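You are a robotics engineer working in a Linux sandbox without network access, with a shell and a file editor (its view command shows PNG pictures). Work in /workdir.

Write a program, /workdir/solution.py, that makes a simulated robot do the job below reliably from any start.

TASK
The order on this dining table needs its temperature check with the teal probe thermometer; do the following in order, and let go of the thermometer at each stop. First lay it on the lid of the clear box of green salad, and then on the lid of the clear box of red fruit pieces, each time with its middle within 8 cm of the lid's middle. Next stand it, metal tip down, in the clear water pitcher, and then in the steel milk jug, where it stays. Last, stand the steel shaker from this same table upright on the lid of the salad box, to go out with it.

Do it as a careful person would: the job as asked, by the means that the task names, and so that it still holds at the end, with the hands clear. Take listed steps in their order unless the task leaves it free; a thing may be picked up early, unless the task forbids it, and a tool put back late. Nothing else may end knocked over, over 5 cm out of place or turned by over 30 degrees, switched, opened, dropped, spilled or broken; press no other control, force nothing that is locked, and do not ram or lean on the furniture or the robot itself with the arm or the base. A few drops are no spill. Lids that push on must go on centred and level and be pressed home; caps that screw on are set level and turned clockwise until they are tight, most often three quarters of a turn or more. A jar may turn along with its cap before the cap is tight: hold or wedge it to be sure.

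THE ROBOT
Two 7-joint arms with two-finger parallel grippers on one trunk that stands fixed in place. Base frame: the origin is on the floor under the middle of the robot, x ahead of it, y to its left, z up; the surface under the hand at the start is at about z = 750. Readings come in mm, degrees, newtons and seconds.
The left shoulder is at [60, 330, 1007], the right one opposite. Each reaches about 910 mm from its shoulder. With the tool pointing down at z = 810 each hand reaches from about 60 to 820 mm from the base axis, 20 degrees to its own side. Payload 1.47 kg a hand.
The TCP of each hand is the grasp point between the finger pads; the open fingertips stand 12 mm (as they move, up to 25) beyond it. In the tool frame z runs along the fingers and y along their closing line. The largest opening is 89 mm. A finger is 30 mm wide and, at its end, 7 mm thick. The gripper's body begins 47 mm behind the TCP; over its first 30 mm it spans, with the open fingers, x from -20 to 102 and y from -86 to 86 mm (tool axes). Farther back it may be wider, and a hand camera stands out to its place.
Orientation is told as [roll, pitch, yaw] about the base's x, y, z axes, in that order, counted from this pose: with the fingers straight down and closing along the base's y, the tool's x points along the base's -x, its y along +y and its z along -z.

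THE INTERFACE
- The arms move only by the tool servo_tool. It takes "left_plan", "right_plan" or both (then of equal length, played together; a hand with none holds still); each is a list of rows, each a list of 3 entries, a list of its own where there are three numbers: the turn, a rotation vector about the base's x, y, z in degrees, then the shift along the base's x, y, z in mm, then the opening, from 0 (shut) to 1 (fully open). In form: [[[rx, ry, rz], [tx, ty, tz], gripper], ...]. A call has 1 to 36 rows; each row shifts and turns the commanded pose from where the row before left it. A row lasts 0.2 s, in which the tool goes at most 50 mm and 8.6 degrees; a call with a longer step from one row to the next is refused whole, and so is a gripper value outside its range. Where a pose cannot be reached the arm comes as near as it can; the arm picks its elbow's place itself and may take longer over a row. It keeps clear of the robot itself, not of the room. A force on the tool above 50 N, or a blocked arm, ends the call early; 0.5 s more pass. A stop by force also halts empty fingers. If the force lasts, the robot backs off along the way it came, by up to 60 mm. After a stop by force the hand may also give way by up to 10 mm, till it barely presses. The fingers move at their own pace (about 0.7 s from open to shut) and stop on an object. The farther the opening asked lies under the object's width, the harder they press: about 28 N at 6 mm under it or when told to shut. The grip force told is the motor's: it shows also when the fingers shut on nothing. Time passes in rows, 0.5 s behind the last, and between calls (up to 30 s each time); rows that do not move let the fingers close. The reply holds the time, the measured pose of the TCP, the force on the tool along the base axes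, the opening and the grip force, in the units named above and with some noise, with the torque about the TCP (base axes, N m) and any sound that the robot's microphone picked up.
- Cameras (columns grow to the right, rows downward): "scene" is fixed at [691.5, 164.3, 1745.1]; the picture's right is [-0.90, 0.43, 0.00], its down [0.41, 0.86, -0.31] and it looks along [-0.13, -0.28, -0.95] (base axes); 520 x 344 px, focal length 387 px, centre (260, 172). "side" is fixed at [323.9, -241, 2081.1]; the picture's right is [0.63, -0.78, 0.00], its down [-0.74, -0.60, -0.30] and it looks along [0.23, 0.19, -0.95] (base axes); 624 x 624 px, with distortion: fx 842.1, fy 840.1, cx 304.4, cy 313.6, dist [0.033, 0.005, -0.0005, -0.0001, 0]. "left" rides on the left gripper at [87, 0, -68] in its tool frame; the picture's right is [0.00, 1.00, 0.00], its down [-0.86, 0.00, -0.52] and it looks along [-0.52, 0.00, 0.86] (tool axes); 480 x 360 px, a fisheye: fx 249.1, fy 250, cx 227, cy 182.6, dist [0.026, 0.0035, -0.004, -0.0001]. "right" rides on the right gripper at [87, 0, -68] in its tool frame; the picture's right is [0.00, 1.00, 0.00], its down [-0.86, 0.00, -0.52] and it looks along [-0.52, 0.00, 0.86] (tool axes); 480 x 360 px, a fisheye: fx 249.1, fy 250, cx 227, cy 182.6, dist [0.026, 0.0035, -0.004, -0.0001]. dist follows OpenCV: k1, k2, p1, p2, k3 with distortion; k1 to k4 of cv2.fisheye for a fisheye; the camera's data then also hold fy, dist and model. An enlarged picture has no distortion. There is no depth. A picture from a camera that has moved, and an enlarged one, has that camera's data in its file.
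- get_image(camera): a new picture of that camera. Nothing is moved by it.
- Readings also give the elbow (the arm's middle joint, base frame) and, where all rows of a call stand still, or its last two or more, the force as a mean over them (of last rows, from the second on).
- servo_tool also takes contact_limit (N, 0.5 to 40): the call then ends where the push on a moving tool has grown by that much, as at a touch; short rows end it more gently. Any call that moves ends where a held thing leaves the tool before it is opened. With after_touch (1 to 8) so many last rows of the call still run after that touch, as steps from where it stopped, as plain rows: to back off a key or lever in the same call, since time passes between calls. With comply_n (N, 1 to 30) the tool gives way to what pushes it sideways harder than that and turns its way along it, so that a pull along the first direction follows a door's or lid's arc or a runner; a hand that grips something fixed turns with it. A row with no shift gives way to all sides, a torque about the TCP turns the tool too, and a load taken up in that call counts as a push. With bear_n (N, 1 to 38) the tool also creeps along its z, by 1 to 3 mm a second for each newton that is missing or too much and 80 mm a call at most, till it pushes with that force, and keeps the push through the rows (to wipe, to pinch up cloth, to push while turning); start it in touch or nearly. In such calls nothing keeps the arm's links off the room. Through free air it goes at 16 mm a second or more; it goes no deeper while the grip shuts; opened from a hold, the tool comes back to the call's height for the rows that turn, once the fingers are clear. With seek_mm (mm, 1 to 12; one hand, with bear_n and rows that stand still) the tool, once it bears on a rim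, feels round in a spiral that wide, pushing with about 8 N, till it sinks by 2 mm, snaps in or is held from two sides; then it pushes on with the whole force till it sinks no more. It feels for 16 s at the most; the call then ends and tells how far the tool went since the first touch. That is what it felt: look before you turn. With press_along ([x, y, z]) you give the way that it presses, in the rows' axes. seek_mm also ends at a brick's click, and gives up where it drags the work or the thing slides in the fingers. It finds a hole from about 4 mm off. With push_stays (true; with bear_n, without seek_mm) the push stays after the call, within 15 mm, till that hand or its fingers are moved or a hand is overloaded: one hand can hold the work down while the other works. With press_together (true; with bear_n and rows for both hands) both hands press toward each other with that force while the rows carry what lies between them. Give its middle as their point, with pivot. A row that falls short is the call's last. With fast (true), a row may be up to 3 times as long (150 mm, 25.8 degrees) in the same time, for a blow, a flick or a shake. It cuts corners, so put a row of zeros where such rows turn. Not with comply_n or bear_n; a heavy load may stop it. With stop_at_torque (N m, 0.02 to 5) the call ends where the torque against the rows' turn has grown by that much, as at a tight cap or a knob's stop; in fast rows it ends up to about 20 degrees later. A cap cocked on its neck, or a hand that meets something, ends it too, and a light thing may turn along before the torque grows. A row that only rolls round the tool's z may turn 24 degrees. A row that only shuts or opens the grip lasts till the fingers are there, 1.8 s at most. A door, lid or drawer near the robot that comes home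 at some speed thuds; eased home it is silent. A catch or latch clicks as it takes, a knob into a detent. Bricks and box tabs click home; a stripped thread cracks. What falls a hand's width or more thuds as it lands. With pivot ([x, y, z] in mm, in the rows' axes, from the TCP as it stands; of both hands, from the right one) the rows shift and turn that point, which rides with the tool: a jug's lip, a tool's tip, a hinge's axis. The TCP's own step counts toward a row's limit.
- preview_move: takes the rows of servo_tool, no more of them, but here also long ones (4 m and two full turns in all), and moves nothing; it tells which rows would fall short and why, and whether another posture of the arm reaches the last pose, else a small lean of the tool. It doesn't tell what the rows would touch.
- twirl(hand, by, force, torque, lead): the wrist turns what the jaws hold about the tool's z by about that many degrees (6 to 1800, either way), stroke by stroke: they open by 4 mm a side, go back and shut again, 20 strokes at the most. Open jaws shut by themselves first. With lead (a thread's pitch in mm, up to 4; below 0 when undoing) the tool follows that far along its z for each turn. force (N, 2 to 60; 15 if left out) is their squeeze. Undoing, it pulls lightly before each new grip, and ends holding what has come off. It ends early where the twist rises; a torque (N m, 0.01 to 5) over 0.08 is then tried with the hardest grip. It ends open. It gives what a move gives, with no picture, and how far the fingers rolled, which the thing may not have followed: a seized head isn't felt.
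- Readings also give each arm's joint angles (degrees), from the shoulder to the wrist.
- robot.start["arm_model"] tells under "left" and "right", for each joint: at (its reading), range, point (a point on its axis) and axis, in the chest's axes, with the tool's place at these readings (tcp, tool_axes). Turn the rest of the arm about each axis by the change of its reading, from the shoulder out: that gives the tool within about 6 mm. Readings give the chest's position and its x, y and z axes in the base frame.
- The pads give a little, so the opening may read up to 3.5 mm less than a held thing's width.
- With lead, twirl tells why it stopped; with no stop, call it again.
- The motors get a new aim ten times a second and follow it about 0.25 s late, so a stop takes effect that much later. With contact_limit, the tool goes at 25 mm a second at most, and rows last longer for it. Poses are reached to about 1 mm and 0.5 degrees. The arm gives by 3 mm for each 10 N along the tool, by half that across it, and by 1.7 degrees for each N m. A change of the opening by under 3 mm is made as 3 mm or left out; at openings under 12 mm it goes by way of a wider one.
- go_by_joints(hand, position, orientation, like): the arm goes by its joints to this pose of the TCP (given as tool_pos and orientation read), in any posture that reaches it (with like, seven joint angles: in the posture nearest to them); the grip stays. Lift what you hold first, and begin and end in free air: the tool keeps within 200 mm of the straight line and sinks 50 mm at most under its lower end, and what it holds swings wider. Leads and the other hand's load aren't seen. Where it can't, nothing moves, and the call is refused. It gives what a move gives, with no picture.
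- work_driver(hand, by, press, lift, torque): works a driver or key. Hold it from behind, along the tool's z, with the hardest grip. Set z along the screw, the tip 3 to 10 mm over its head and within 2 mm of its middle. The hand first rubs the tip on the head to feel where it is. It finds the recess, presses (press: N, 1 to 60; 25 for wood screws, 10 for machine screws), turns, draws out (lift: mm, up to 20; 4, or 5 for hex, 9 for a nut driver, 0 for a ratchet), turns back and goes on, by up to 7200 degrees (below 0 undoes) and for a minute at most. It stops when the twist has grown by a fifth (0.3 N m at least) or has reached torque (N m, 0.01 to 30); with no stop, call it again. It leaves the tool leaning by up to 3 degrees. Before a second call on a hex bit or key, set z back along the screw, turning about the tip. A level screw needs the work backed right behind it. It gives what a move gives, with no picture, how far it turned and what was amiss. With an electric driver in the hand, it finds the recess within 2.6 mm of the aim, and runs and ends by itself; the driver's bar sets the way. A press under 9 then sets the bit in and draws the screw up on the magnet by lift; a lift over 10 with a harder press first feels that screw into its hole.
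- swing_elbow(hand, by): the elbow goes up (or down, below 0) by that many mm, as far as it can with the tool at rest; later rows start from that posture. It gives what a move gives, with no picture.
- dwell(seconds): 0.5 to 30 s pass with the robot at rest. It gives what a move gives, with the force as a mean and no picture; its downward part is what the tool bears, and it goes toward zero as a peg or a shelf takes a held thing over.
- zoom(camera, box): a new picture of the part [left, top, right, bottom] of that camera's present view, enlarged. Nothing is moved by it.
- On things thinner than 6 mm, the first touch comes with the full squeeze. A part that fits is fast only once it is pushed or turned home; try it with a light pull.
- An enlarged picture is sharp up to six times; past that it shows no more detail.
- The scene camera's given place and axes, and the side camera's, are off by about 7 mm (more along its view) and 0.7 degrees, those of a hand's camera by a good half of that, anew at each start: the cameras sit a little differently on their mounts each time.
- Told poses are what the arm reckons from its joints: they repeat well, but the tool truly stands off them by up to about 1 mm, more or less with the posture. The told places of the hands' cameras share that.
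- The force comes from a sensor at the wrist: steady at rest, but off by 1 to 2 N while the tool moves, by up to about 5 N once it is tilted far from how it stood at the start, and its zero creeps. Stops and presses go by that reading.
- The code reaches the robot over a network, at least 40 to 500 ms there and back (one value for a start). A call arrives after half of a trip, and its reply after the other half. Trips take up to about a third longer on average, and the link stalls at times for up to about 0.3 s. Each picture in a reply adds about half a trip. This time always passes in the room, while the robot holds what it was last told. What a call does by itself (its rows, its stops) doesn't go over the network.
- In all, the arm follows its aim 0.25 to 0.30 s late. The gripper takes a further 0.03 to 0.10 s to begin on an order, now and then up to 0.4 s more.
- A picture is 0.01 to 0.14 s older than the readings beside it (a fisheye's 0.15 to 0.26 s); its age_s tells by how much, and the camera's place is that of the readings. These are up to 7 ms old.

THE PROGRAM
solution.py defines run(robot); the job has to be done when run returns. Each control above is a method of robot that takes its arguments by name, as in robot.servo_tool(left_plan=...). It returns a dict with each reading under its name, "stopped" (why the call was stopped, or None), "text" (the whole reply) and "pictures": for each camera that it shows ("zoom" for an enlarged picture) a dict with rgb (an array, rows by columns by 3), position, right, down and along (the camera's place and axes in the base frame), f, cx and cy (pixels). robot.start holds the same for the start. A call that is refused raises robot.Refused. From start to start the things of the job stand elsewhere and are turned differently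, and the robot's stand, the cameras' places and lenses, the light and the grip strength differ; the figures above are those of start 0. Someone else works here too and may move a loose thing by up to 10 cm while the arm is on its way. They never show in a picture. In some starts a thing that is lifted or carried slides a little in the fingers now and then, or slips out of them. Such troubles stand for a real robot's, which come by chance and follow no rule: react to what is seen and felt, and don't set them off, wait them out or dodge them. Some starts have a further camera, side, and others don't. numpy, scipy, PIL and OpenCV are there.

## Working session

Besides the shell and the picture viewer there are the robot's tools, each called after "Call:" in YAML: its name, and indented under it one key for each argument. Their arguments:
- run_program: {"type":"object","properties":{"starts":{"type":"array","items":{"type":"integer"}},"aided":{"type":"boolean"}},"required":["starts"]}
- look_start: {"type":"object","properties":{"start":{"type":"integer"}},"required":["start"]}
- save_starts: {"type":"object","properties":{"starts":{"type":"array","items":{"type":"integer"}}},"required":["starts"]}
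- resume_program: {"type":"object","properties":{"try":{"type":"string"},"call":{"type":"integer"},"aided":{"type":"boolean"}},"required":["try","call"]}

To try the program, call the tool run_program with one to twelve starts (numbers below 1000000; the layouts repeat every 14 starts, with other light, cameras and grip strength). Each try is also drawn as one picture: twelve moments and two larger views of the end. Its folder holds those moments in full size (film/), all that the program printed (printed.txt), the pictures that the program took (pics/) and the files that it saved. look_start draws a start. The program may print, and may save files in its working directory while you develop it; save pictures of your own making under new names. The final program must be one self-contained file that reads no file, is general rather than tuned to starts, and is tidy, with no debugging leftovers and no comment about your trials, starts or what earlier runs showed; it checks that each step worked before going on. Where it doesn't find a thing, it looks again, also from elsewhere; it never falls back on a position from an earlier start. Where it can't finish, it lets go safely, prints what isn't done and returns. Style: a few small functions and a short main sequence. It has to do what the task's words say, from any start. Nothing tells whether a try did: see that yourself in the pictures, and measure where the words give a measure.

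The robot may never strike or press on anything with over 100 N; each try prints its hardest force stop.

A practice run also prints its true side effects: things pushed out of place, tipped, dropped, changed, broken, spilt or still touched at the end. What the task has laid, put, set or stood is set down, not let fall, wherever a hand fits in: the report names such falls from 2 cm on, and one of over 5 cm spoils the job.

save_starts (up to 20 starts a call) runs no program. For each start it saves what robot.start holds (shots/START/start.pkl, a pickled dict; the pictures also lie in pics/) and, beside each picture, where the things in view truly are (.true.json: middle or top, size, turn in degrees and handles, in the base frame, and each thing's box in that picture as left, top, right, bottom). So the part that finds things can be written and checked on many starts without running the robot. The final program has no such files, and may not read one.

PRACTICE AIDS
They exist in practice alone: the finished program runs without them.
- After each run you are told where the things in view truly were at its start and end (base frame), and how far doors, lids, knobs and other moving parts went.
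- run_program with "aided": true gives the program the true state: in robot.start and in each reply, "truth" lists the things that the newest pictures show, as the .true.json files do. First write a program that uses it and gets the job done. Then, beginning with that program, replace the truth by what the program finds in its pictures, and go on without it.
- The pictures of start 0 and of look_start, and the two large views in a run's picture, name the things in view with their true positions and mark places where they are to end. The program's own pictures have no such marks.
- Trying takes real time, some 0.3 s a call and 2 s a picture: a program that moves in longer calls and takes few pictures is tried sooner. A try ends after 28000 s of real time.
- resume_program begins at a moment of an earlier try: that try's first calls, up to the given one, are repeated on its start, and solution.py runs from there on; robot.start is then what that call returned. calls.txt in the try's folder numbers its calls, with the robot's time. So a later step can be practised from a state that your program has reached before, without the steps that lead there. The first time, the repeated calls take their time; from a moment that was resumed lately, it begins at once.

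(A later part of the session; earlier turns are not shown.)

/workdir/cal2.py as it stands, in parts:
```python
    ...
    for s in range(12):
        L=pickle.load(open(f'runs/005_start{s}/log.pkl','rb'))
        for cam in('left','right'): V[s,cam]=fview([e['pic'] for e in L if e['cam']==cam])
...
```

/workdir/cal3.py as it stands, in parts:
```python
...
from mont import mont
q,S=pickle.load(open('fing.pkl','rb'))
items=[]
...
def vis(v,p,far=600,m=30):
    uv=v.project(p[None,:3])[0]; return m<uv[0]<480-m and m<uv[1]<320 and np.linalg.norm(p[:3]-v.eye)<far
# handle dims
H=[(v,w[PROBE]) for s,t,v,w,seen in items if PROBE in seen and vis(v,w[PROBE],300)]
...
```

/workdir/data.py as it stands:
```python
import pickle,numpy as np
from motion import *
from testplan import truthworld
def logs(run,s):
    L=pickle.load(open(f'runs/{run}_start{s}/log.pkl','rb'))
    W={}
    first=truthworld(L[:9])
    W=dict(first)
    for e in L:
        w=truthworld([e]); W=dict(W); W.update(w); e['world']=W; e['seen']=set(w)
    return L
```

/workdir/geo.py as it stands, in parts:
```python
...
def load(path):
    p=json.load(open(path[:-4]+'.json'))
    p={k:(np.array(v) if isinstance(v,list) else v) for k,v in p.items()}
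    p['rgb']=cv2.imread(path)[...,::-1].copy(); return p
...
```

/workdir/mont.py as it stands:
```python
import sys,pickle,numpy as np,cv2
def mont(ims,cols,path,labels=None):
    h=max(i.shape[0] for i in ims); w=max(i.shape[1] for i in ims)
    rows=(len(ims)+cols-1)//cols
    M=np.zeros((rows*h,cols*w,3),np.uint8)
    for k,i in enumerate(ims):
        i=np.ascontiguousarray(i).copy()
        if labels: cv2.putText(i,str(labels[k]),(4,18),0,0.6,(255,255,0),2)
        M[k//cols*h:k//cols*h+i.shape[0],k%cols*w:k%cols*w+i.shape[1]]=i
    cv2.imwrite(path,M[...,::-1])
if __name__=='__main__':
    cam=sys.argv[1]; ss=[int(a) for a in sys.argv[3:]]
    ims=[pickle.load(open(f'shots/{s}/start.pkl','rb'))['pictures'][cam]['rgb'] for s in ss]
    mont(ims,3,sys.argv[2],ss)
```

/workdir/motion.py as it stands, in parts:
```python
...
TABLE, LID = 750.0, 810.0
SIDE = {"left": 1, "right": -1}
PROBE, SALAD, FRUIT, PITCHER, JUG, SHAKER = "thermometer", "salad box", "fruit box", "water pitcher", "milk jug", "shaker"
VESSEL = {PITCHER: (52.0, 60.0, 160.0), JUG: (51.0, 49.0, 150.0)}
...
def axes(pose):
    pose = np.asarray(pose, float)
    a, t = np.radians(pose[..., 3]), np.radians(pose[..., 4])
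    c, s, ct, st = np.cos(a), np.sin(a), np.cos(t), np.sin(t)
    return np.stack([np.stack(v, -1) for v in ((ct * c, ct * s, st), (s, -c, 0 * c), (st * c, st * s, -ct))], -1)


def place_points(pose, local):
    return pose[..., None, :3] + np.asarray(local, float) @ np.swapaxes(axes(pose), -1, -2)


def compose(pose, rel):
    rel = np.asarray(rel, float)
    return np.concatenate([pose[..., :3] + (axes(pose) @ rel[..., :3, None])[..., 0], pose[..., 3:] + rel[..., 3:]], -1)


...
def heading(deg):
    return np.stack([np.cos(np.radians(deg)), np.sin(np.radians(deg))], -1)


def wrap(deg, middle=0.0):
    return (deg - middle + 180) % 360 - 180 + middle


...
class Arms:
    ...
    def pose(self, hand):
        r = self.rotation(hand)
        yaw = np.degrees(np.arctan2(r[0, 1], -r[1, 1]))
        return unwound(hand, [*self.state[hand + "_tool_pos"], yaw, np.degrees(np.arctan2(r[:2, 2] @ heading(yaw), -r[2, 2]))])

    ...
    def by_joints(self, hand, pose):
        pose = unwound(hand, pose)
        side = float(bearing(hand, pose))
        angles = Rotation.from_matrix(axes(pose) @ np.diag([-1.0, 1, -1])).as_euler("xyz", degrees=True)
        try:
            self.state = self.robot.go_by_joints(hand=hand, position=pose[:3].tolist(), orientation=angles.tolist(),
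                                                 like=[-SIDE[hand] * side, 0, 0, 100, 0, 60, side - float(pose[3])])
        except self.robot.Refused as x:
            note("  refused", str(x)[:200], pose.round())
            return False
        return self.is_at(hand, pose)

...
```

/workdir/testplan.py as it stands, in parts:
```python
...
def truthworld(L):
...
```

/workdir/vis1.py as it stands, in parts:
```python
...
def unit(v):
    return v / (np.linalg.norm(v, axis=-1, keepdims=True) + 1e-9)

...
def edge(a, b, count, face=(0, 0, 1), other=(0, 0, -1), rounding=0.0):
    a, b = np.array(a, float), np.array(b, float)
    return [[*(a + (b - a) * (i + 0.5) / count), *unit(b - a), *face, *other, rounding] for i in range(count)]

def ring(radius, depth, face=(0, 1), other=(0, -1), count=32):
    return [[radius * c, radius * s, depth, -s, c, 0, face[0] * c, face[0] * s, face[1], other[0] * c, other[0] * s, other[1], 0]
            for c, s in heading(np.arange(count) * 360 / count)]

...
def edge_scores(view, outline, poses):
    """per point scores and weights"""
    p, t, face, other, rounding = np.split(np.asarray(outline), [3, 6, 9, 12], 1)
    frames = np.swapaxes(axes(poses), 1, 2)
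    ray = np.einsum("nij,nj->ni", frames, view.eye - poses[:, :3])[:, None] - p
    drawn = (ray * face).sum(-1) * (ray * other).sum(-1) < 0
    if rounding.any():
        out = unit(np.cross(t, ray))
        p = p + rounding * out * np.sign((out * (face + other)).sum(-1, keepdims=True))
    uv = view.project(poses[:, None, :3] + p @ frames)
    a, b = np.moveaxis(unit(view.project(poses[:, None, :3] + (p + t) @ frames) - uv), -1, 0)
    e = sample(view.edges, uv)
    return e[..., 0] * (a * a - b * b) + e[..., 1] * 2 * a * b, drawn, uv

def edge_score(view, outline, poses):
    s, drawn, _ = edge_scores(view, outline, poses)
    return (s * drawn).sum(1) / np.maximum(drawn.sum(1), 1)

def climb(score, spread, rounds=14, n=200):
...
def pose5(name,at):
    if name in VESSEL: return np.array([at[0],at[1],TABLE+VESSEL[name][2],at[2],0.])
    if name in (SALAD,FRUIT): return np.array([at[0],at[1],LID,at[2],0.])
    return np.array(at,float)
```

View /workdir/v/a.png

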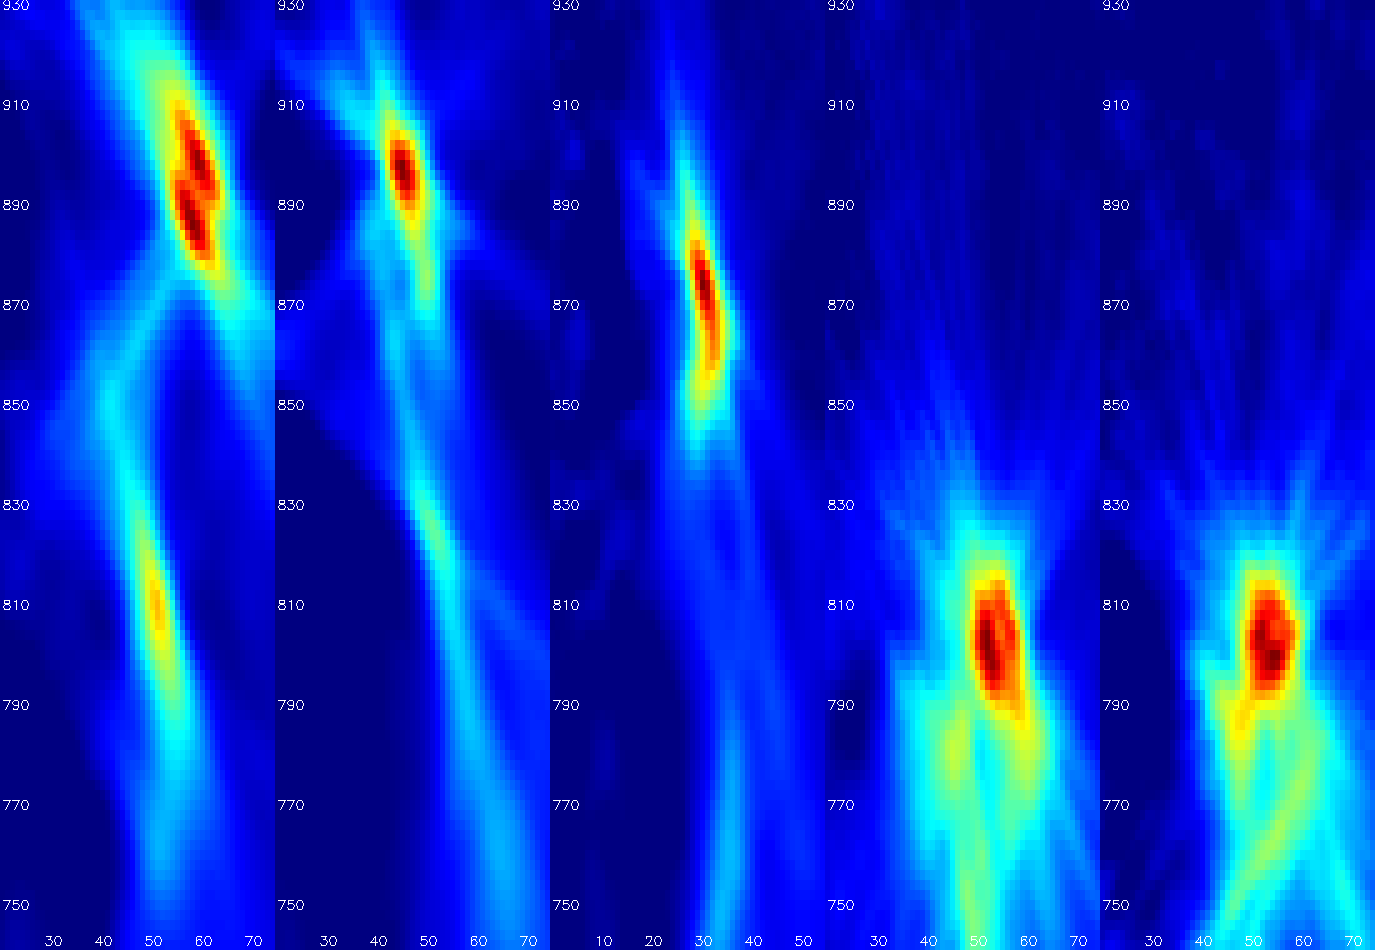

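```bash
cd /workdir; cat > cal4.py <<'E'
exec(open('cal3.py').read().split('# handle dims')[0])
def mean(n,O,sel):
    return np.mean([edge_score(v,np.array(O),p[None])[0] for v,p in sel])
def sel(n,far=600):
    return [(v,pose5(n,w[n])) for s,t,v,w,seen in items if n in seen and vis(v,pose5(n,w[n]),far,50) and not(t.startswith('grip') and n!=SHAKER)]
def rod(a,b,r,count):
    a,b=np.array(a,float),np.array(b,float); t=unit(b-a); u=np.array([0,1.,0]); w=np.cross(t,u)
    return sum([edge(a,b,count,i*u,j*w,r) for i in(1,-1) for j in(1,-1)],[])
for n in(JUG,PITCHER):
    S_=sel(n)[:30]
    f=lambda d:rod((60,0,22+d[0]),(95,0,22+d[1]),9+d[2],5)
    d=climb(lambda D:np.array([mean(n,f(x),S_) for x in D]),[10,10,2],8,40); print(n,'top',d.round(1),mean(n,f(d),S_))
    f=lambda d:rod((103+d[0],0,50),(103+d[1],0,100),9+d[2],5)
    d=climb(lambda D:np.array([mean(n,f(x),S_) for x in D]),[6,6,2],8,40); print(n,'down',d.round(1),mean(n,f(d),S_))
S_=sel(SHAKER,450); print(len(S_))
def cap(d):
    return ring(31+d[0],-11+d[1],(1,0),(0,-1))+ring(31+d[2],9+d[3],(1,0),(0,1))
d=climb(lambda D:np.array([mean(SHAKER,cap(x),S_) for x in D]),[1,3,1,3],8,40); print('cap',d.round(1),mean(SHAKER,cap(d),S_))
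def cap2(d):
    O=np.array(ring(31+d[0]-8-d[4],-11+d[1]+8+d[4],(1,0),(0,-1))); O[:,12]=8+d[4]
    return list(O)+ring(31+d[2],9+d[3],(1,0),(0,1))
d=climb(lambda D:np.array([mean(SHAKER,cap2(x),S_) for x in D]),[1,3,1,3,3],10,50); print('cap2',d.round(1),mean(SHAKER,cap2(d),S_))
E
time python3 cal4.py
```

```text
171
milk jug top [-6.2 -0.2 -0.6] 0.7464519681930543
milk jug down [-0.5  0.2 -1.3] 0.7222817125320435
water pitcher top [-33.5 -12.7  -8.3] 0.6241478570302327
water pitcher down [ 1.9  0.9 -1.6] 0.6511965201298398
46
cap [-0.4 -3.  -1.5 -3.2] 1.0591618653242763
cap2 [-0.8 -4.4 -0.6 -5.5 -7.2] 1.0636192927885038
real	0m17.314s
user	0m16.123s
sys	0m0.194s
```

```bash
cd /workdir; cat > vision.py <<'E'
from motion import *
import cv2


def unit(v):
    return v / (np.linalg.norm(v, axis=-1, keepdims=True) + 1e-9)


def grid(*ranges):
    return np.stack(np.meshgrid(*ranges, indexing="ij"), -1).reshape(-1, len(ranges)).astype(float)


def edge(a, b, count, face=(0, 0, 1), other=(0, 0, -1), rounding=0.0):
    """Outline rows: point, direction, the normals of the two faces that meet there, and their rounding."""
    a, b = np.array(a, float), np.array(b, float)
    return [[*(a + (b - a) * (i + 0.5) / count), *unit(b - a), *face, *other, rounding] for i in range(count)]


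def ring(radius, depth, cap=0):
    return [[radius * c, radius * s, depth, -s, c, 0, *((c, s, 0, 0, 0, cap) if cap else (0, 0, 1, 0, 0, -1)), 0]
            for c, s in heading(np.arange(0, 360, 15))]


def rod(a, b, radius, count):
    across = np.array([0, 1.0, 0])
    up = np.cross(unit(np.subtract(b, a)), across)
    return [row for i, j in grid([-1, 1], [-1, 1]) for row in edge(a, b, count, i * across, j * up, radius)]


def block(half, rounding, counts):
    half, e = np.subtract(half, rounding), np.eye(3)
    faces = [(k, i * e[k - 1], j * e[k - 2]) for k in range(3) for i, j in grid([-1, 1], [-1, 1])]
    return [row for k, a, b in faces for row in edge((a + b - e[k]) * half, (a + b + e[k]) * half, counts[k], a, b, rounding)]


def polyline(corners, count):
    return [row for a, b in zip(corners, corners[1:]) for row in edge(a, b, count)]


FINGER = np.array([(15, 52.8, -22), (15, 51.8, 0), (15, 51.8, 11.8), (15, 44.6, 11.8), (-14, 44.45, 11.6), (-14, 44.45, -25)])
FINGERS = polyline(FINGER, 6) + polyline(FINGER * [1, -1, 1], 6)
STEM = rod((0, 0, 58), (0, 0, 176), 2, 8)
EAR = rod((62, 0, 19), (95, 0, 23), 8, 5) + rod((103.5, 0, 50), (103.5, 0, 100), 7.5, 4)
SQUARE = polyline([(53, 53, 7), (-53, 53, 7), (-53, -53, 7), (53, -53, 7), (53, 53, 7)], 8)
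OUTLINE = {PROBE: block((8.6, 15, 54.3), 5.5, (2, 4, 6)) + rod((0, 0, 58), (0, 0, 176), 2, 3), SALAD: SQUARE, FRUIT: SQUARE,
           SHAKER: ring(30.6, -14, -1) + ring(29.5, 6, 1), JUG: ring(45.5, 3), PITCHER: ring(59, 11) + ring(58, 24) + ring(51, 101)}
CONTENTS = grid([-27, 0, 27], [-27, 0, 27], [30])
COLOURED = {PROBE: grid([0], [-9, 9], np.linspace(-48, 48, 6)), SALAD: CONTENTS, FRUIT: CONTENTS,
            SHAKER: np.array([(*(23 * u), -10) for u in heading(np.arange(0, 360, 30))])}


class View:
    """A picture with its camera, its edge directions and the colours of the things."""

    def __init__(self, picture, shift):
        self.picture, self.frame = picture, np.array([picture[k] for k in ("right", "down", "along")], float)
        self.eye = picture["position"] + shift @ self.frame
        rgb = blur(picture["rgb"].astype(np.float32), 0.7)
        gx, gy = (cv2.Sobel(np.log(rgb + LOGC), -1, *d) for d in ((1, 0), (0, 1)))
        xx, yy, xy = (blur((a * b).sum(2), 0.7) for a, b in ((gx, gx), (gy, gy), (gx, gy)))
        self.edges = np.dstack([yy - xx, -2 * xy]) / (blur(xx + yy, 2) + 3 * np.median(xx + yy) + 1e-6)[..., None]
        grey = rgb.mean(2)
        low, high = np.percentile(grey[grey < 245], [65, 95])
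        r, g, b = np.moveaxis(rgb / np.median(rgb[(grey >= low) & (grey <= high)], 0), -1, 0)
        self.colour = {PROBE: ramp((np.minimum(g, 1.15 * b) - r) / (g + 0.05), 0.12, 0.3),
                       SALAD: ramp((np.minimum(g, 3 * g - 2 * r) - b) / (g + 0.05), 0.15, 0.35),
                       FRUIT: ramp((r - np.maximum(g, b)) / (r + 0.05), 0.15, 0.35), SHAKER: ramp(g, 0.7, 0.5)}

    def project(self, points):
        x, y, z = np.moveaxis(((points - self.eye) @ self.frame.T).astype(np.float32), -1, 0)
        p, r = self.picture, np.hypot(x, y) + 1e-6
        fisheye = p.get("model") == "fisheye"
        angle = np.arctan2(r, z) if fisheye else r / np.maximum(z, 1)
        terms = list(p.get("dist", []))[:4 if fisheye else 2]
        scale = angle * np.polyval(np.float32(terms[::-1] + [1]), angle * angle) / r
        return np.stack([p["cx"] + p["f"] * scale * x, p["cy"] + p.get("fy", p["f"]) * scale * y], -1).astype(np.float32)

    def edge_match(self, outline, poses):
        """How well the picture's edges follow the outline, for each pose."""
        p, t, face, other, rounding = np.split(np.array(outline), [3, 6, 9, 12], 1)
        frames = np.swapaxes(axes(poses), 1, 2)
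        ray = np.einsum("nij,nj->ni", frames, self.eye - poses[:, :3])[:, None] - p
        drawn = np.einsum("nki,ki->nk", ray, face) * np.einsum("nki,ki->nk", ray, other) < 0
        if rounding.any():
            out = unit(np.cross(t, ray))
            p = p + rounding * out * np.sign((out * (face + other)).sum(-1, keepdims=True))
        pixels = self.project(poses[:, None, :3] + p @ frames)
        a, b = np.moveaxis(unit(self.project(poses[:, None, :3] + (p + t) @ frames) - pixels), -1, 0)
        found = cv2.remap(self.edges, pixels, None, cv2.INTER_LINEAR)
        return ((found[..., 0] * (a * a - b * b) + found[..., 1] * 2 * a * b) * drawn).sum(1) / np.maximum(drawn.sum(1), 1)

    def colour_match(self, name, poses):
        return cv2.remap(self.colour[name], self.project(place_points(poses, COLOURED[name])), None, cv2.INTER_LINEAR).mean(1)

    def match(self, name, poses):
        edges = self.edge_match(OUTLINE[name], poses)
        return self.colour_match(name, poses) * (edges + 0.25) if name in COLOURED else edges

LOGC = 25
def blur(image, sigma):
    return cv2.GaussianBlur(image, (0, 0), sigma)


def ramp(value, low, high):
    return np.clip((value - low) / (high - low), 0, 1).astype(np.float32)


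def climb(score, spread, rounds=12, count=200):
    """The offset with the best score, by drawing ever closer samples from a start with this spread."""
    random = np.random.default_rng(0)
    mean, steps = np.zeros(len(spread)), np.diag(spread)
    for _ in range(rounds):
        tries = mean + random.standard_normal((count, len(steps))) @ steps
        best = tries[np.argsort(-score(tries))[:count // 10]]
        mean, steps = best.mean(0), (best - mean) / np.sqrt(len(best))
    return mean


def mount_error(pictures):
    """How far a hand's camera sits off its told place, from where its open fingers show."""
    along, right = unit(np.array([-0.5175, 0, -0.8557])), np.array([0, -1.0, 0])
    view = View(dict(pictures[0], rgb=np.max([p["rgb"] for p in pictures], 0), position=np.array([86.5, 0, 68]),
                     right=right, down=np.cross(along, right), along=along), np.zeros(3))
    score = lambda shifts: view.edge_match(FINGERS, np.pad(-shifts @ view.frame, ((0, 0), (0, 2))))
    shifts = grid(range(-12, 13), range(-12, 13), range(-18, 19, 2))
    start = shifts[np.argmax(score(shifts))]
    return start + climb(lambda d: score(start + d), [1, 1, 2])


def evidence(views, name, poses):
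    return np.concatenate([sum(v.match(name, poses[i:i + 2000]) for v in views) for i in range(0, len(poses), 2000)])


def refine(views, name, pose, spread):
    return compose(pose, climb(lambda d: evidence(views, name, compose(pose, d)), spread))
E
cat > ev.py <<'E'
from vision import *
from data import *
import sys,time
def pose5(name,at):
    if name in VESSEL: return np.array([at[0],at[1],TABLE+VESSEL[name][2],at[2],0.])
    if name in (SALAD,FRUIT): return np.array([at[0],at[1],LID,at[2],0.])
    return np.array(at,float)
def cal(L,n): return {c:mount_error([e['pic'] for e in L[:n] if e['cam']==c]) for c in SIDE}
E
cat > ev1.py <<'E'
from ev import *
Z={PROBE:760,SALAD:810,FRUIT:810,SHAKER:859,JUG:900,PITCHER:910}
q,S=pickle.load(open('fing.pkl','rb'))
for s in range(12):
    L=pickle.load(open(f'runs/005_start{s}/log.pkl','rb')); W=truthworld(L)
    sh={c:mount_error([e['pic'] for e in L[:5] if e['cam']==c]) for c in SIDE}
    V=[View(e['pic'],sh[e['cam']]) for e in L[1:5]]
    print(s,[(sh[c]-S[s,c]).round(1) for c in SIDE])
    for n in Z:
        t0=time.time()
        yaws={PROBE:range(0,180,20),SALAD:(0,30,60),FRUIT:(0,30,60)}.get(n,[0]); st=10 if len(yaws)>1 else 5
        G=grid(range(250,1000,st),range(-450,451,st),[Z[n]],yaws,[90*(n==PROBE)])
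        if n in COLOURED:
            c=np.concatenate([sum(v.colour_match(n,G[i:i+20000]) for v in V) for i in range(0,len(G),20000)]); G=G[c>0.5*c.max()]
        sc=evidence(V,n,G); out=[]
        for k in range(3):
            if not len(G): break
            p=G[np.argmax(sc)]; keep=np.linalg.norm(G[:,:2]-p[:2],axis=1)>25; G,sc=G[keep],sc[keep]
            p=refine(V,n,p,[0,5,6,10,0] if n==PROBE else [st*.6,st*.6,0,15*(len(yaws)>1),0]); out.append((evidence(V,n,p[None])[0],p))
        out.sort(key=lambda o:-o[0]); e,p=out[0]; T=pose5(n,W[n]); extra=''
        if n==PROBE:
            a,b=sum(v.edge_match(STEM,np.array([p,p+[0,0,0,180,0]])) for v in V); p=p+[0,0,0,180*(b>a),0]; extra='stem %.2f %.2f'%(max(a,b),min(a,b))
        if n in VESSEL:
            P=p+grid([0],[0],[0],range(0,360,2),[0]); a=sum(v.edge_match(EAR,P) for v in V); p=P[np.argmax(a)]; extra='ear %.2f %.2f'%(a.max(),a[np.abs(wrap(P[:,3]-p[3]))>25].max())
        dy=p[3]-T[3]; dy=(dy+45)%90-45 if n in(SALAD,FRUIT) else 0 if n==SHAKER else wrap(dy)
        print('   %-14s err %5.1f %5.1f yaw %5.1f  score %.2f next %.2f'%(n,*(p-T)[:2],dy,e,max([0]+[o[0] for o in out if np.linalg.norm(o[1][:2]-p[:2])>25])),np.round([v.match(n,p[None])[0] for v in V],2),extra,'%.1fs'%(time.time()-t0))
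E
time python3 ev1.py
```

```text
0 [array([-0., -0.,  0.]), array([-0.1, -0.1,  0.1])]
   thermometer    err  -2.8   1.1 yaw   0.3  score 3.56 next 0.00 [1.53 1.38 0.07 0.81] stem 1.60 -0.11 0.5s
   salad box      err  -5.5  -3.9 yaw  -2.8  score 2.00 next 0.00 [0.46 0.48 0.45 0.61]  0.2s
   fruit box      err  -2.3  -0.4 yaw   0.1  score 1.91 next 0.00 [0.58 0.69 0.35 0.29]  0.2s
   shaker         err  -0.9   2.0 yaw   0.0  score 6.05 next 1.67 [1.42 1.44 1.62 1.57]  0.4s
   milk jug       err  -4.5  -0.8 yaw   2.8  score 3.98 next 1.58 [1.14 0.89 1.19 0.86] ear 2.84 0.25 0.4s
   water pitcher  err  -2.9   1.7 yaw 118.0  score 2.61 next 0.98 [0.57 0.66 0.74 0.64] ear 0.57 0.57 1.1s
1 [array([0. , 0. , 0.4]), array([0. , 0. , 0.3])]
   thermometer    err   3.5   4.3 yaw  -1.7  score 2.56 next 0.96 [0.9  1.1  0.24 0.32] stem 3.16 -0.04 0.5s
   salad box      err   3.0   3.2 yaw   1.8  score 1.80 next 0.60 [0.4  0.51 0.44 0.45]  0.2s
   fruit box      err   8.1   9.1 yaw  -0.6  score 1.30 next 0.66 [0.42 0.15 0.73 0.  ]  0.2s
   shaker         err   1.5   3.2 yaw   0.0  score 5.21 next 1.76 [1.63 1.45 0.52 1.62]  0.4s
   milk jug       err   0.4   2.7 yaw   2.0  score 5.11 next 2.02 [1.02 1.27 1.28 1.59] ear 2.83 0.68 0.4s
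   water pitcher  err   2.0   3.8 yaw  -2.0  score 2.71 next 1.06 [0.62 0.76 0.57 0.78] ear 0.66 0.33 1.0s
2 [array([ 0. , -0. ,  0.1]), array([-0. , -0.1, -0. ])]
   thermometer    err  -0.3   4.3 yaw   0.1  score 3.20 next 0.00 [1.02 1.08 0.   1.1 ] stem 1.05 -0.04 0.5s
   salad box      err   0.3  -0.7 yaw   2.5  score 0.88 next 0.00 [0.28 0.34 0.17 0.09]  0.2s
   fruit box      err   3.9   5.1 yaw   0.8  score 1.55 next 0.00 [0.39 0.33 0.55 0.28]  0.2s
   shaker         err 405.6 -759.1 yaw   0.0  score 2.09 next 1.99 [0.66 0.36 0.1  0.96]  0.4s
   milk jug       err  -0.1   1.7 yaw  -0.3  score 3.91 next 2.09 [0.79 1.03 0.84 1.25] ear 2.89 0.41 0.4s
   water pitcher  err  -1.0   1.0 yaw   0.0  score 2.87 next 1.15 [0.4  0.94 0.46 1.07] ear 1.96 0.53 1.1s
3 [array([-0. , -0. ,  0.4]), array([0.1, 0. , 0.1])]
   thermometer    err  -2.0  -0.2 yaw  -4.1  score 1.60 next 0.00 [0.8  1.04 0.   0.  ] stem 0.68 -0.64 0.5s
   salad box      err  -1.3  -4.6 yaw  -1.0  score 1.96 next 0.00 [0.7  0.37 0.44 0.45]  0.2s
   fruit box      err   2.9  -0.1 yaw   2.5  score 1.64 next 0.00 [0.46 0.58 0.52 0.08]  0.2s
   shaker         err   1.3   0.9 yaw   0.0  score 2.86 next 1.69 [1.58 0.77 0.   0.52]  0.4s
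   milk jug       err  -1.2  -0.5 yaw   0.8  score 4.26 next 1.84 [0.96 0.79 1.33 1.18] ear 1.99 0.41 0.4s
   water pitcher  err  -0.5  -0.6 yaw  -2.0  score 2.74 next 0.94 [0.52 0.97 0.7  0.6 ] ear 1.97 0.41 1.1s
4 [array([ 0.1, -0.1,  0.2]), array([0., 0., 0.])]
   thermometer    err   3.3   2.6 yaw   2.2  score 3.19 next 0.00 [1.09 1.14 0.29 0.67] stem 1.34 0.25 0.5s
   salad box      err   4.2   4.2 yaw   1.1  score 1.23 next 0.00 [0.3  0.5  0.12 0.3 ]  0.2s
   fruit box      err  -0.1  -0.3 yaw   0.4  score 1.59 next 0.00 [0.55 0.83 0.22 0.  ]  0.2s
   shaker         err   1.1   2.4 yaw   0.0  score 5.22 next 1.68 [1.59 1.64 0.37 1.63]  0.4s
   milk jug       err   1.7   1.6 yaw   0.4  score 3.99 next 1.83 [1.   0.96 0.93 1.04] ear 3.24 0.07 0.4s
   water pitcher  err   1.7   1.7 yaw  -2.0  score 3.00 next 1.20 [0.63 0.69 0.7  1.  ] ear 0.82 0.42 1.1s
5 [array([ 0. , -0. ,  0.3]), array([0. , 0. , 0.2])]
   thermometer    err  -0.1  -2.3 yaw   0.4  score 4.64 next 1.46 [1.34 1.33 1.38 1.15] stem 2.66 -0.43 0.5s
   salad box      err  -0.4  -2.4 yaw   1.1  score 0.65 next 0.28 [0.17 0.42 0.02 0.05]  0.2s
   fruit box      err  -1.6   0.3 yaw  -1.8  score 1.27 next 0.00 [0.63 0.37 0.26 0.01]  0.2s
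   shaker         err  -0.7  -1.7 yaw   0.0  score 4.92 next 1.70 [1.66 1.36 0.34 1.55]  0.4s
   milk jug       err  -1.5  -2.6 yaw  -1.1  score 4.02 next 1.98 [1.18 0.64 1.38 0.85] ear 3.32 0.40 0.4s
   water pitcher  err  -0.2  -2.4 yaw   8.0  score 2.93 next 0.92 [0.68 0.69 0.72 0.84] ear 0.78 0.47 1.1s
6 [array([0. , 0. , 0.2]), array([-0. ,  0. ,  0.2])]
   thermometer    err   3.9  -1.5 yaw  -0.8  score 2.99 next 0.00 [1.08 1.31 0.22 1.14] stem 3.28 -0.36 0.5s
   salad box      err   3.6  -1.3 yaw  -0.8  score 1.52 next 0.00 [0.55 0.41 0.3  0.26]  0.2s
   fruit box      err 317.3  16.1 yaw -14.3  score 0.93 next 0.89 [0.22 0.13 0.37 0.21]  0.2s
   shaker         err   2.3   1.4 yaw   0.0  score 3.97 next 1.81 [1.59 0.97 0.4  1.  ]  0.4s
   milk jug       err   0.6  -1.0 yaw   1.6  score 3.62 next 1.95 [0.89 0.84 1.01 0.82] ear 3.04 0.39 0.5s
   water pitcher  err   2.1   2.0 yaw 116.0  score 2.74 next 1.13 [0.66 0.56 0.79 0.69] ear 0.51 0.31 1.2s
7 [array([ 0. , -0.1,  0.3]), array([0. , 0. , 0.3])]
   thermometer    err   0.3   2.7 yaw  -0.4  score 4.35 next 0.00 [1.73 1.33 0.14 1.15] stem 1.52 -0.31 0.5s
   salad box      err  -0.1   1.4 yaw  -0.8  score 1.80 next 0.00 [0.61 0.6  0.32 0.27]  0.2s
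   fruit box      err 314.9   5.4 yaw  24.0  score 0.87 next 0.82 [0.22 0.18 0.32 0.15]  0.2s
   shaker         err 401.9 -701.9 yaw   0.0  score 1.95 next 1.75 [0.6  0.45 0.31 0.59]  0.4s
   milk jug       err  -1.6   1.4 yaw   1.6  score 3.98 next 2.04 [1.25 0.96 0.93 0.87] ear 2.73 1.03 0.4s
   water pitcher  err   0.7   1.7 yaw   0.0  score 3.51 next 0.90 [0.66 1.13 1.02 0.69] ear 2.49 0.64 1.1s
8 [array([0.1, 0. , 0.2]), array([ 0. , -0.1,  0.1])]
   thermometer    err   1.6   0.9 yaw  -0.1  score 3.01 next 0.80 [0.94 1.43 0.11 0.63] stem 0.78 -0.72 0.5s
   salad box      err   3.2  -2.4 yaw  -3.8  score 1.36 next 0.00 [0.51 0.32 0.34 0.19]  0.2s
   fruit box      err   0.2   4.6 yaw  -1.2  score 1.53 next 0.91 [0.48 0.46 0.48 0.12]  0.2s
   shaker         err 224.9 -662.8 yaw   0.0  score 2.01 next 1.92 [0.51 0.43 0.61 0.47]  0.4s
   milk jug       err   0.4   1.6 yaw  -0.1  score 4.46 next 1.71 [1.13 0.86 1.26 1.2 ] ear 3.56 0.30 0.4s
   water pitcher  err   1.6   1.3 yaw   0.0  score 2.61 next 1.13 [0.52 0.93 0.66 0.51] ear 2.58 0.74 1.1s
9 [array([ 0. , -0.1,  0.3]), array([-0. , -0. ,  0.3])]
   thermometer    err  -1.4  -3.7 yaw  -0.4  score 2.60 next 1.03 [0.35 1.37 0.   0.92] stem 0.65 0.53 0.7s
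   salad box      err   3.3  -3.4 yaw  -3.8  score 1.50 next 0.00 [0.67 0.3  0.32 0.21]  0.2s
   fruit box      err  -2.9  -0.6 yaw  -0.4  score 1.24 next 0.00 [0.54 0.54 0.07 0.1 ]  0.4s
   shaker         err 406.9 -768.7 yaw   0.0  score 2.13 next 1.92 [0.75 0.3  0.07 1.01]  0.4s
   milk jug       err  -0.3  -0.3 yaw   1.2  score 3.36 next 2.19 [0.99 0.34 1.31 0.78] ear 2.99 0.69 0.4s
   water pitcher  err   0.0  -0.9 yaw   0.0  score 2.93 next 0.95 [0.51 0.85 0.64 0.94] ear 1.98 0.76 1.1s
10 [array([0. , 0.2, 0.1]), array([-0. , -0. ,  0.2])]
   thermometer    err   3.1  -1.2 yaw   0.1  score 2.54 next 0.87 [0.2  1.37 0.   1.32] stem 2.05 -0.38 0.6s
   salad box      err   2.2   2.7 yaw   1.7  score 0.88 next 0.00 [0.33 0.37 0.14 0.04]  0.3s
   fruit box      err   4.7   1.5 yaw   0.1  score 1.03 next 0.70 [0.43 0.11 0.47 0.01]  0.2s
   shaker         err  -0.4   1.2 yaw   0.0  score 4.60 next 1.76 [1.61 1.38 0.3  1.31]  0.4s
   milk jug       err   1.2   2.1 yaw  -1.6  score 3.69 next 1.84 [0.97 0.63 1.27 0.77] ear 2.59 0.21 0.6s
   water pitcher  err   2.9   2.1 yaw   2.0  score 2.63 next 1.06 [0.54 0.61 0.63 0.85] ear 0.52 0.20 1.1s
11 [array([0. , 0. , 0.1]), array([0. , 0. , 0.2])]
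   thermometer    err   1.3   2.3 yaw  -0.4  score 3.92 next 0.00 [0.75 1.63 0.   1.54] stem 3.03 -0.09 0.5s
   salad box      err  -1.8   2.8 yaw  -0.3  score 1.54 next 0.00 [0.71 0.34 0.29 0.2 ]  0.2s
   fruit box      err 335.7 -13.3 yaw -44.5  score 1.01 next 0.73 [0.21 0.27 0.23 0.3 ]  0.2s
   shaker         err   0.3   2.9 yaw   0.0  score 4.37 next 1.91 [1.57 1.58 0.   1.22]  0.3s
   milk jug       err  -0.5   0.3 yaw   1.4  score 3.85 next 1.97 [1.06 0.42 1.29 1.06] ear 1.73 0.38 0.4s
   water pitcher  err   0.9   1.4 yaw   0.0  score 3.16 next 0.93 [0.68 0.67 0.8  1.02] ear 0.71 0.43 1.2s
real	0m39.181s
user	0m35.704s
sys	0m1.305s
```

```bash
cd /workdir; python3 - <<'E'
s=open('vision.py').read()
s=s.replace('''    def colour_match(self, name, poses):
        return cv2.remap(self.colour[name], self.project(place_points(poses, COLOURED[name])), None, cv2.INTER_LINEAR).mean(1)
''','''    def share(self, colour, points, poses):
        return cv2.remap(self.colour[colour], self.project(place_points(poses, points)), None, cv2.INTER_LINEAR).mean(1)

    def colour_match(self, name, poses):
        return np.maximum(self.share(name, COLOURED[name], poses) - self.share(*UNLIKE[name], poses), 0)
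''')
s=s.replace('''SHAKER: np.array([(*(23 * u), -10) for u in heading(np.arange(0, 360, 30))])}''','''SHAKER: np.array(ring(23, -10))[::2, :3]}
UNLIKE = {PROBE: (PROBE, grid([0], [-26, 26], [-40, 0, 40])), SALAD: (SALAD, np.array(ring(85, 30))[::2, :3]), FRUIT: (SALAD, CONTENTS),
          SHAKER: (SHAKER, np.array(ring(42, -10))[::2, :3])}''')
open('vision.py','w').write(s)
E
cat > ev1.py <<'E'
from ev import *
Z={PROBE:760,SALAD:810,FRUIT:810,SHAKER:859,JUG:900,PITCHER:910}
for s in range(12):
    if s<8: L=logs('008',s); W=L[0]['world']; E=[e for e in L[:7] if e['cam']!='scene']
    else: L=pickle.load(open(f'runs/005_start{s}/log.pkl','rb')); W=truthworld(L); E=L[3:9]
    sh={c:mount_error([e['pic'] for e in E if e['cam']==c]) for c in SIDE}
    V=[View(e['pic'],sh[e['cam']]) for e in E]
    print(s)
    for n in Z:
        t0=time.time()
        yaws={PROBE:range(0,180,20),SALAD:(0,30,60),FRUIT:(0,30,60)}.get(n,[0]); st=10 if len(yaws)>1 else 5
        G=grid(range(250,1000,st),range(-450,451,st),[Z[n]],yaws,[90*(n==PROBE)])
        if n in COLOURED:
            c=np.concatenate([sum(v.colour_match(n,G[i:i+20000]) for v in V) for i in range(0,len(G),20000)]); G=G[c>0.3*c.max()]
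        sc=evidence(V,n,G); out=[]
        for k in range(3):
            if not len(G): break
            p=G[np.argmax(sc)]; keep=np.linalg.norm(G[:,:2]-p[:2],axis=1)>45; G,sc=G[keep],sc[keep]
            p=refine(V,n,p,[0,5,6,10,0] if n==PROBE else [st*.6,st*.6,0,15*(len(yaws)>1),0]); out.append((evidence(V,n,p[None])[0],p))
        out.sort(key=lambda o:-o[0]); e,p=out[0]; T=pose5(n,W[n]); extra=''
        if n==PROBE:
            a,b=sum(v.edge_match(STEM,np.array([p,p+[0,0,0,180,0]])) for v in V); p=p+[0,0,0,180*(b>a),0]; extra='stem %.2f %.2f'%(max(a,b),min(a,b))
        if n in VESSEL:
            P=p+grid([0],[0],[0],range(0,360,2),[0]); a=sum(v.edge_match(EAR,P) for v in V); p=P[np.argmax(a)]; extra='ear %.2f %.2f'%(a.max(),a[np.abs(wrap(P[:,3]-p[3]))>25].max())
        dy=p[3]-T[3]; dy=(dy+45)%90-45 if n in(SALAD,FRUIT) else 0 if n==SHAKER else wrap(dy)
        print('   %-14s err %5.1f %5.1f yaw %5.1f  score %.2f next %.2f'%(n,*(p-T)[:2],dy,e,max([0]+[o[0] for o in out if np.linalg.norm(o[1][:2]-p[:2])>45])),np.round([v.match(n,p[None])[0] for v in V],2),extra,'%.1fs'%(time.time()-t0))
E
time python3 ev1.py
```

```text
0
   thermometer    err  -3.1   0.8 yaw   0.4  score 6.49 next 0.00 [1.6  1.46 0.01 1.39 1.27 1.39] stem 2.01 -0.53 0.9s
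   salad box      err  -6.1  -4.3 yaw  -2.1  score 1.11 next 0.00 [0.   0.   0.49 0.6  0.02 0.  ]  0.4s
   fruit box      err  -2.4  -1.6 yaw  -0.4  score 3.00 next 0.00 [0.81 0.74 0.25 0.43 0.4  0.37]  0.4s
   shaker         err  -1.3   1.0 yaw   0.0  score 5.75 next 0.57 [1.29 0.59 1.49 1.18 1.19 0.  ]  0.5s
   milk jug       err  -4.4  -1.7 yaw   0.8  score 2.90 next 1.87 [0.32 0.   1.12 0.84 0.   0.55] ear 2.71 0.41 0.7s
   water pitcher  err  -3.2   1.4 yaw   4.0  score 3.08 next 0.92 [0.59 0.62 0.73 0.49 0.   0.63] ear 1.98 0.24 1.7s
1
   thermometer    err   2.0   2.8 yaw  -0.5  score 5.38 next 0.00 [0.98 1.33 0.   0.58 1.22 1.26] stem 4.22 0.88 0.9s
   salad box      err   3.4   2.7 yaw   0.8  score 1.29 next 0.00 [0.   0.12 0.52 0.54 0.11 0.01]  0.4s
   fruit box      err  -1.4   8.4 yaw  -1.5  score 2.08 next 0.00 [0.57 0.51 0.51 0.01 0.   0.48]  0.4s
   shaker         err   2.3   2.9 yaw   0.0  score 5.59 next 0.58 [1.44 0.67 1.62 0.93 0.9  0.03]  0.5s
   milk jug       err   0.4   2.4 yaw   2.0  score 5.41 next 2.19 [0.93 1.19 1.36 1.66 0.33 0.  ] ear 3.27 0.77 0.6s
   water pitcher  err   1.2   2.6 yaw   0.0  score 3.38 next 1.04 [0.54 0.81 0.49 0.61 0.03 0.9 ] ear 1.86 0.59 1.8s
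2
   thermometer    err  -0.7   2.9 yaw   0.3  score 5.14 next 0.00 [1.12 1.08 0.01 1.27 0.84 0.82] stem 1.84 -0.40 0.9s
   salad box      err   1.3   3.3 yaw  -0.5  score 1.62 next 0.00 [0.52 0.32 0.15 0.05 0.4  0.18]  0.4s
   fruit box      err  -2.1   2.5 yaw   1.4  score 1.75 next 0.00 [0.4  0.58 0.49 0.   0.   0.27]  0.6s
   shaker         err   0.2   3.7 yaw   0.0  score 3.08 next 0.56 [0.98 0.   0.86 0.12 1.11 0.  ]  0.6s
   milk jug       err   0.2   1.7 yaw   3.7  score 3.12 next 2.01 [0.   0.72 0.94 1.09 0.39 0.  ] ear 1.40 0.45 0.7s
   water pitcher  err  -1.2  -0.0 yaw   2.0  score 3.31 next 1.05 [0.27 0.85 0.39 0.99 0.01 0.78] ear 3.02 0.64 1.9s
3
   thermometer    err  -2.6   1.0 yaw  -0.2  score 3.83 next 0.00 [1.44 1.02 0.   0.06 1.36 0.43] stem 2.45 -0.50 1.1s
   salad box      err  -1.1  -3.9 yaw  -1.2  score 2.16 next 0.00 [0.53 0.38 0.49 0.54 0.21 0.01]  0.6s
   fruit box      err  -1.4  -0.6 yaw  -0.4  score 2.53 next 0.00 [0.53 0.75 0.56 0.   0.12 0.58]  0.4s
   shaker         err  -0.0   0.5 yaw   0.0  score 3.70 next 0.80 [1.27 0.3  0.15 0.72 1.26 0.  ]  0.6s
   milk jug       err  -1.7  -0.2 yaw   0.8  score 4.91 next 2.19 [0.92 0.89 1.4  1.05 0.   0.65] ear 3.08 0.46 0.6s
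   water pitcher  err  -0.6  -0.5 yaw   2.0  score 3.60 next 1.29 [0.47 0.83 0.65 0.96 0.1  0.63] ear 1.77 0.72 1.7s
4
   thermometer    err   2.2   2.4 yaw   0.7  score 6.07 next 0.00 [1.13 1.22 0.   1.22 1.1  1.4 ] stem 1.35 0.77 0.9s
   salad box      err   3.7   4.7 yaw   1.1  score 1.61 next 0.00 [0.32 0.49 0.21 0.3  0.13 0.16]  0.4s
   fruit box      err   0.9  -0.4 yaw   0.8  score 3.13 next 0.00 [0.7  1.09 0.26 0.01 0.5  0.57]  0.4s
   shaker         err   0.4   1.4 yaw   0.0  score 5.64 next 0.00 [1.38 0.86 1.5  0.67 1.11 0.11]  0.3s
   milk jug       err   0.2   1.0 yaw   0.4  score 4.09 next 2.08 [0.97 0.36 1.24 1.06 0.   0.51] ear 2.75 0.34 0.6s
   water pitcher  err   1.5   1.0 yaw   2.0  score 3.62 next 1.13 [0.55 0.72 0.83 0.66 0.02 0.8 ] ear 1.77 0.37 1.7s
5
   thermometer    err  -0.4  -1.2 yaw   0.5  score 5.74 next 0.00 [1.3  1.3  1.25 1.22 0.71 0.5 ] stem 2.45 -0.83 0.8s
   salad box      err   1.4   1.0 yaw   0.1  score 1.38 next 0.00 [0.21 0.53 0.01 0.04 0.27 0.32]  0.4s
   fruit box      err   1.8   0.2 yaw  -1.1  score 2.00 next 0.00 [0.65 0.59 0.44 0.03 0.   0.3 ]  0.4s
   shaker         err  -0.5  -0.6 yaw   0.0  score 5.96 next 0.64 [1.42 0.5  1.65 1.06 1.33 0.  ]  0.5s
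   milk jug       err  -1.8  -2.9 yaw  -1.1  score 2.32 next 2.17 [0.   0.   1.34 0.94 0.   0.02] ear 2.98 0.43 0.9s
   water pitcher  err  -0.1  -1.7 yaw   2.0  score 3.46 next 0.82 [0.6  0.73 0.73 0.59 0.03 0.75] ear 2.24 0.46 1.6s
6
   thermometer    err   4.1  -0.7 yaw  -1.0  score 5.44 next 0.00 [1.21 1.36 0.   1.22 1.26 1.29] stem 3.56 -0.52 1.0s
   salad box      err   3.2   0.1 yaw   0.2  score 1.97 next 0.00 [0.65 0.35 0.32 0.22 0.27 0.16]  0.4s
   fruit box      err   2.7   0.3 yaw  -0.0  score 1.84 next 0.00 [0.5  0.41 0.49 0.04 0.   0.4 ]  0.4s
   shaker         err   1.5   1.3 yaw   0.0  score 5.52 next 0.53 [1.46 0.46 1.82 0.32 1.38 0.07]  0.5s
   milk jug       err   1.2  -0.9 yaw   1.6  score 3.72 next 2.27 [0.8  0.32 1.02 0.85 0.   0.65] ear 3.28 0.22 0.6s
   water pitcher  err   2.3   1.6 yaw   2.0  score 3.33 next 1.08 [0.55 0.58 0.85 0.54 0.04 0.73] ear 1.70 0.40 1.8s
7
   thermometer    err   0.0   2.8 yaw  -0.6  score 5.90 next 0.00 [1.83 1.28 0.   1.26 0.81 0.72] stem 2.49 -0.34 1.1s
   salad box      err  -0.4  -1.2 yaw  -3.0  score 2.27 next 0.00 [0.53 0.71 0.26 0.34 0.44 0.  ]  0.4s
   fruit box      err   0.4   6.6 yaw   0.5  score 1.66 next 0.00 [0.49 0.56 0.18 0.04 0.   0.39]  0.4s
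   shaker         err   0.6   2.0 yaw   0.0  score 2.95 next 0.62 [1.25 0.28 0.   0.2  1.22 0.  ]  0.5s
   milk jug       err  -1.7   0.6 yaw   1.6  score 4.60 next 2.31 [1.15 0.95 0.9  0.79 0.14 0.69] ear 2.95 0.67 0.6s
   water pitcher  err  -0.2   1.8 yaw   0.0  score 4.48 next 1.12 [0.61 0.96 1.   1.02 0.17 0.73] ear 2.56 0.18 1.9s
8
   thermometer    err   1.3   1.6 yaw  -0.0  score 5.67 next 0.00 [0.12 0.59 1.02 1.39 1.26 1.52] stem 1.76 -0.46 0.9s
   salad box      err   4.1   0.1 yaw  -1.0  score 2.29 next 0.00 [0.35 0.18 0.61 0.26 0.68 0.21]  0.4s
   fruit box      err   3.0  -1.0 yaw   0.2  score 2.55 next 0.00 [0.42 0.08 0.58 0.64 0.65 0.19]  0.4s
   shaker         err   2.4   2.0 yaw   0.0  score 2.57 next 0.52 [0.   0.   1.08 0.   1.49 0.  ]  0.7s
   milk jug       err   1.1   1.7 yaw  -0.1  score 4.48 next 2.27 [1.28 1.15 0.   0.   0.94 1.11] ear 2.96 0.29 0.6s
   water pitcher  err   1.1   1.3 yaw   0.0  score 3.98 next 1.20 [0.61 0.51 0.56 0.94 0.5  0.87] ear 3.91 0.68 1.7s
9
   thermometer    err  -1.0  -2.7 yaw   0.0  score 4.47 next 0.00 [0.   0.83 0.59 1.22 0.63 1.3 ] stem 1.01 0.27 0.9s
   salad box      err   2.4   2.5 yaw  -0.4  score 1.91 next 0.00 [0.26 0.14 0.52 0.2  0.58 0.21]  0.4s
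   fruit box      err   3.3  -0.2 yaw   1.0  score 1.87 next 0.00 [0.08 0.09 0.39 0.36 0.66 0.3 ]  0.4s
   shaker         err   2.5   1.9 yaw   0.0  score 2.36 next 0.67 [0.   0.   0.87 0.   1.49 0.  ]  0.6s
   milk jug       err  -0.2  -0.3 yaw   1.2  score 3.78 next 2.43 [1.32 0.77 0.   0.   0.57 1.2 ] ear 2.82 0.45 0.7s
   water pitcher  err   0.2  -0.5 yaw   0.0  score 3.73 next 1.09 [0.7  0.89 0.37 0.66 0.34 0.78] ear 2.95 0.43 1.8s
10
   thermometer    err   2.3   1.0 yaw  -0.0  score 5.35 next 0.00 [0.03 1.19 1.17 1.31 0.99 1.21] stem 2.70 -0.87 1.0s
   salad box      err   1.1   8.0 yaw   0.8  score 1.73 next 0.00 [0.25 0.05 0.41 0.31 0.39 0.32]  0.5s
   fruit box      err  -1.6   1.6 yaw   0.2  score 1.85 next 0.00 [0.45 0.   0.32 0.57 0.13 0.38]  0.4s
   shaker         err  -0.6   2.4 yaw   0.0  score 3.96 next 0.69 [0.22 0.91 1.26 0.46 1.11 0.  ]  0.5s
   milk jug       err   1.9   1.8 yaw  -1.6  score 3.12 next 2.30 [1.26 0.82 0.   0.   0.   1.05] ear 3.16 0.28 0.7s
   water pitcher  err   1.3   2.1 yaw   0.0  score 3.37 next 0.82 [0.52 0.84 0.31 0.59 0.32 0.79] ear 1.03 -0.02 2.0s
11
   thermometer    err   1.2   2.3 yaw  -0.2  score 7.98 next 0.00 [0.   1.54 1.77 1.71 1.46 1.5 ] stem 4.99 -0.37 0.9s
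   salad box      err  -2.0   3.5 yaw  -0.4  score 1.18 next 0.00 [0.29 0.2  0.   0.   0.48 0.21]  0.4s
   fruit box      err  -0.5   3.3 yaw  -0.4  score 1.81 next 0.00 [0.12 0.   0.4  0.67 0.08 0.55]  0.4s
   shaker         err   0.2   0.8 yaw   0.0  score 4.10 next 0.63 [0.   0.88 1.53 0.41 1.28 0.  ]  0.5s
   milk jug       err  -0.5   0.4 yaw   1.4  score 3.60 next 2.70 [1.28 1.06 0.   0.   0.   1.24] ear 1.74 0.29 0.6s
   water pitcher  err   0.0   1.5 yaw   0.0  score 4.34 next 1.06 [0.75 1.03 0.56 0.69 0.45 0.86] ear 1.51 0.17 1.6s
real	1m3.079s
user	0m57.669s
sys	0m2.109s
```

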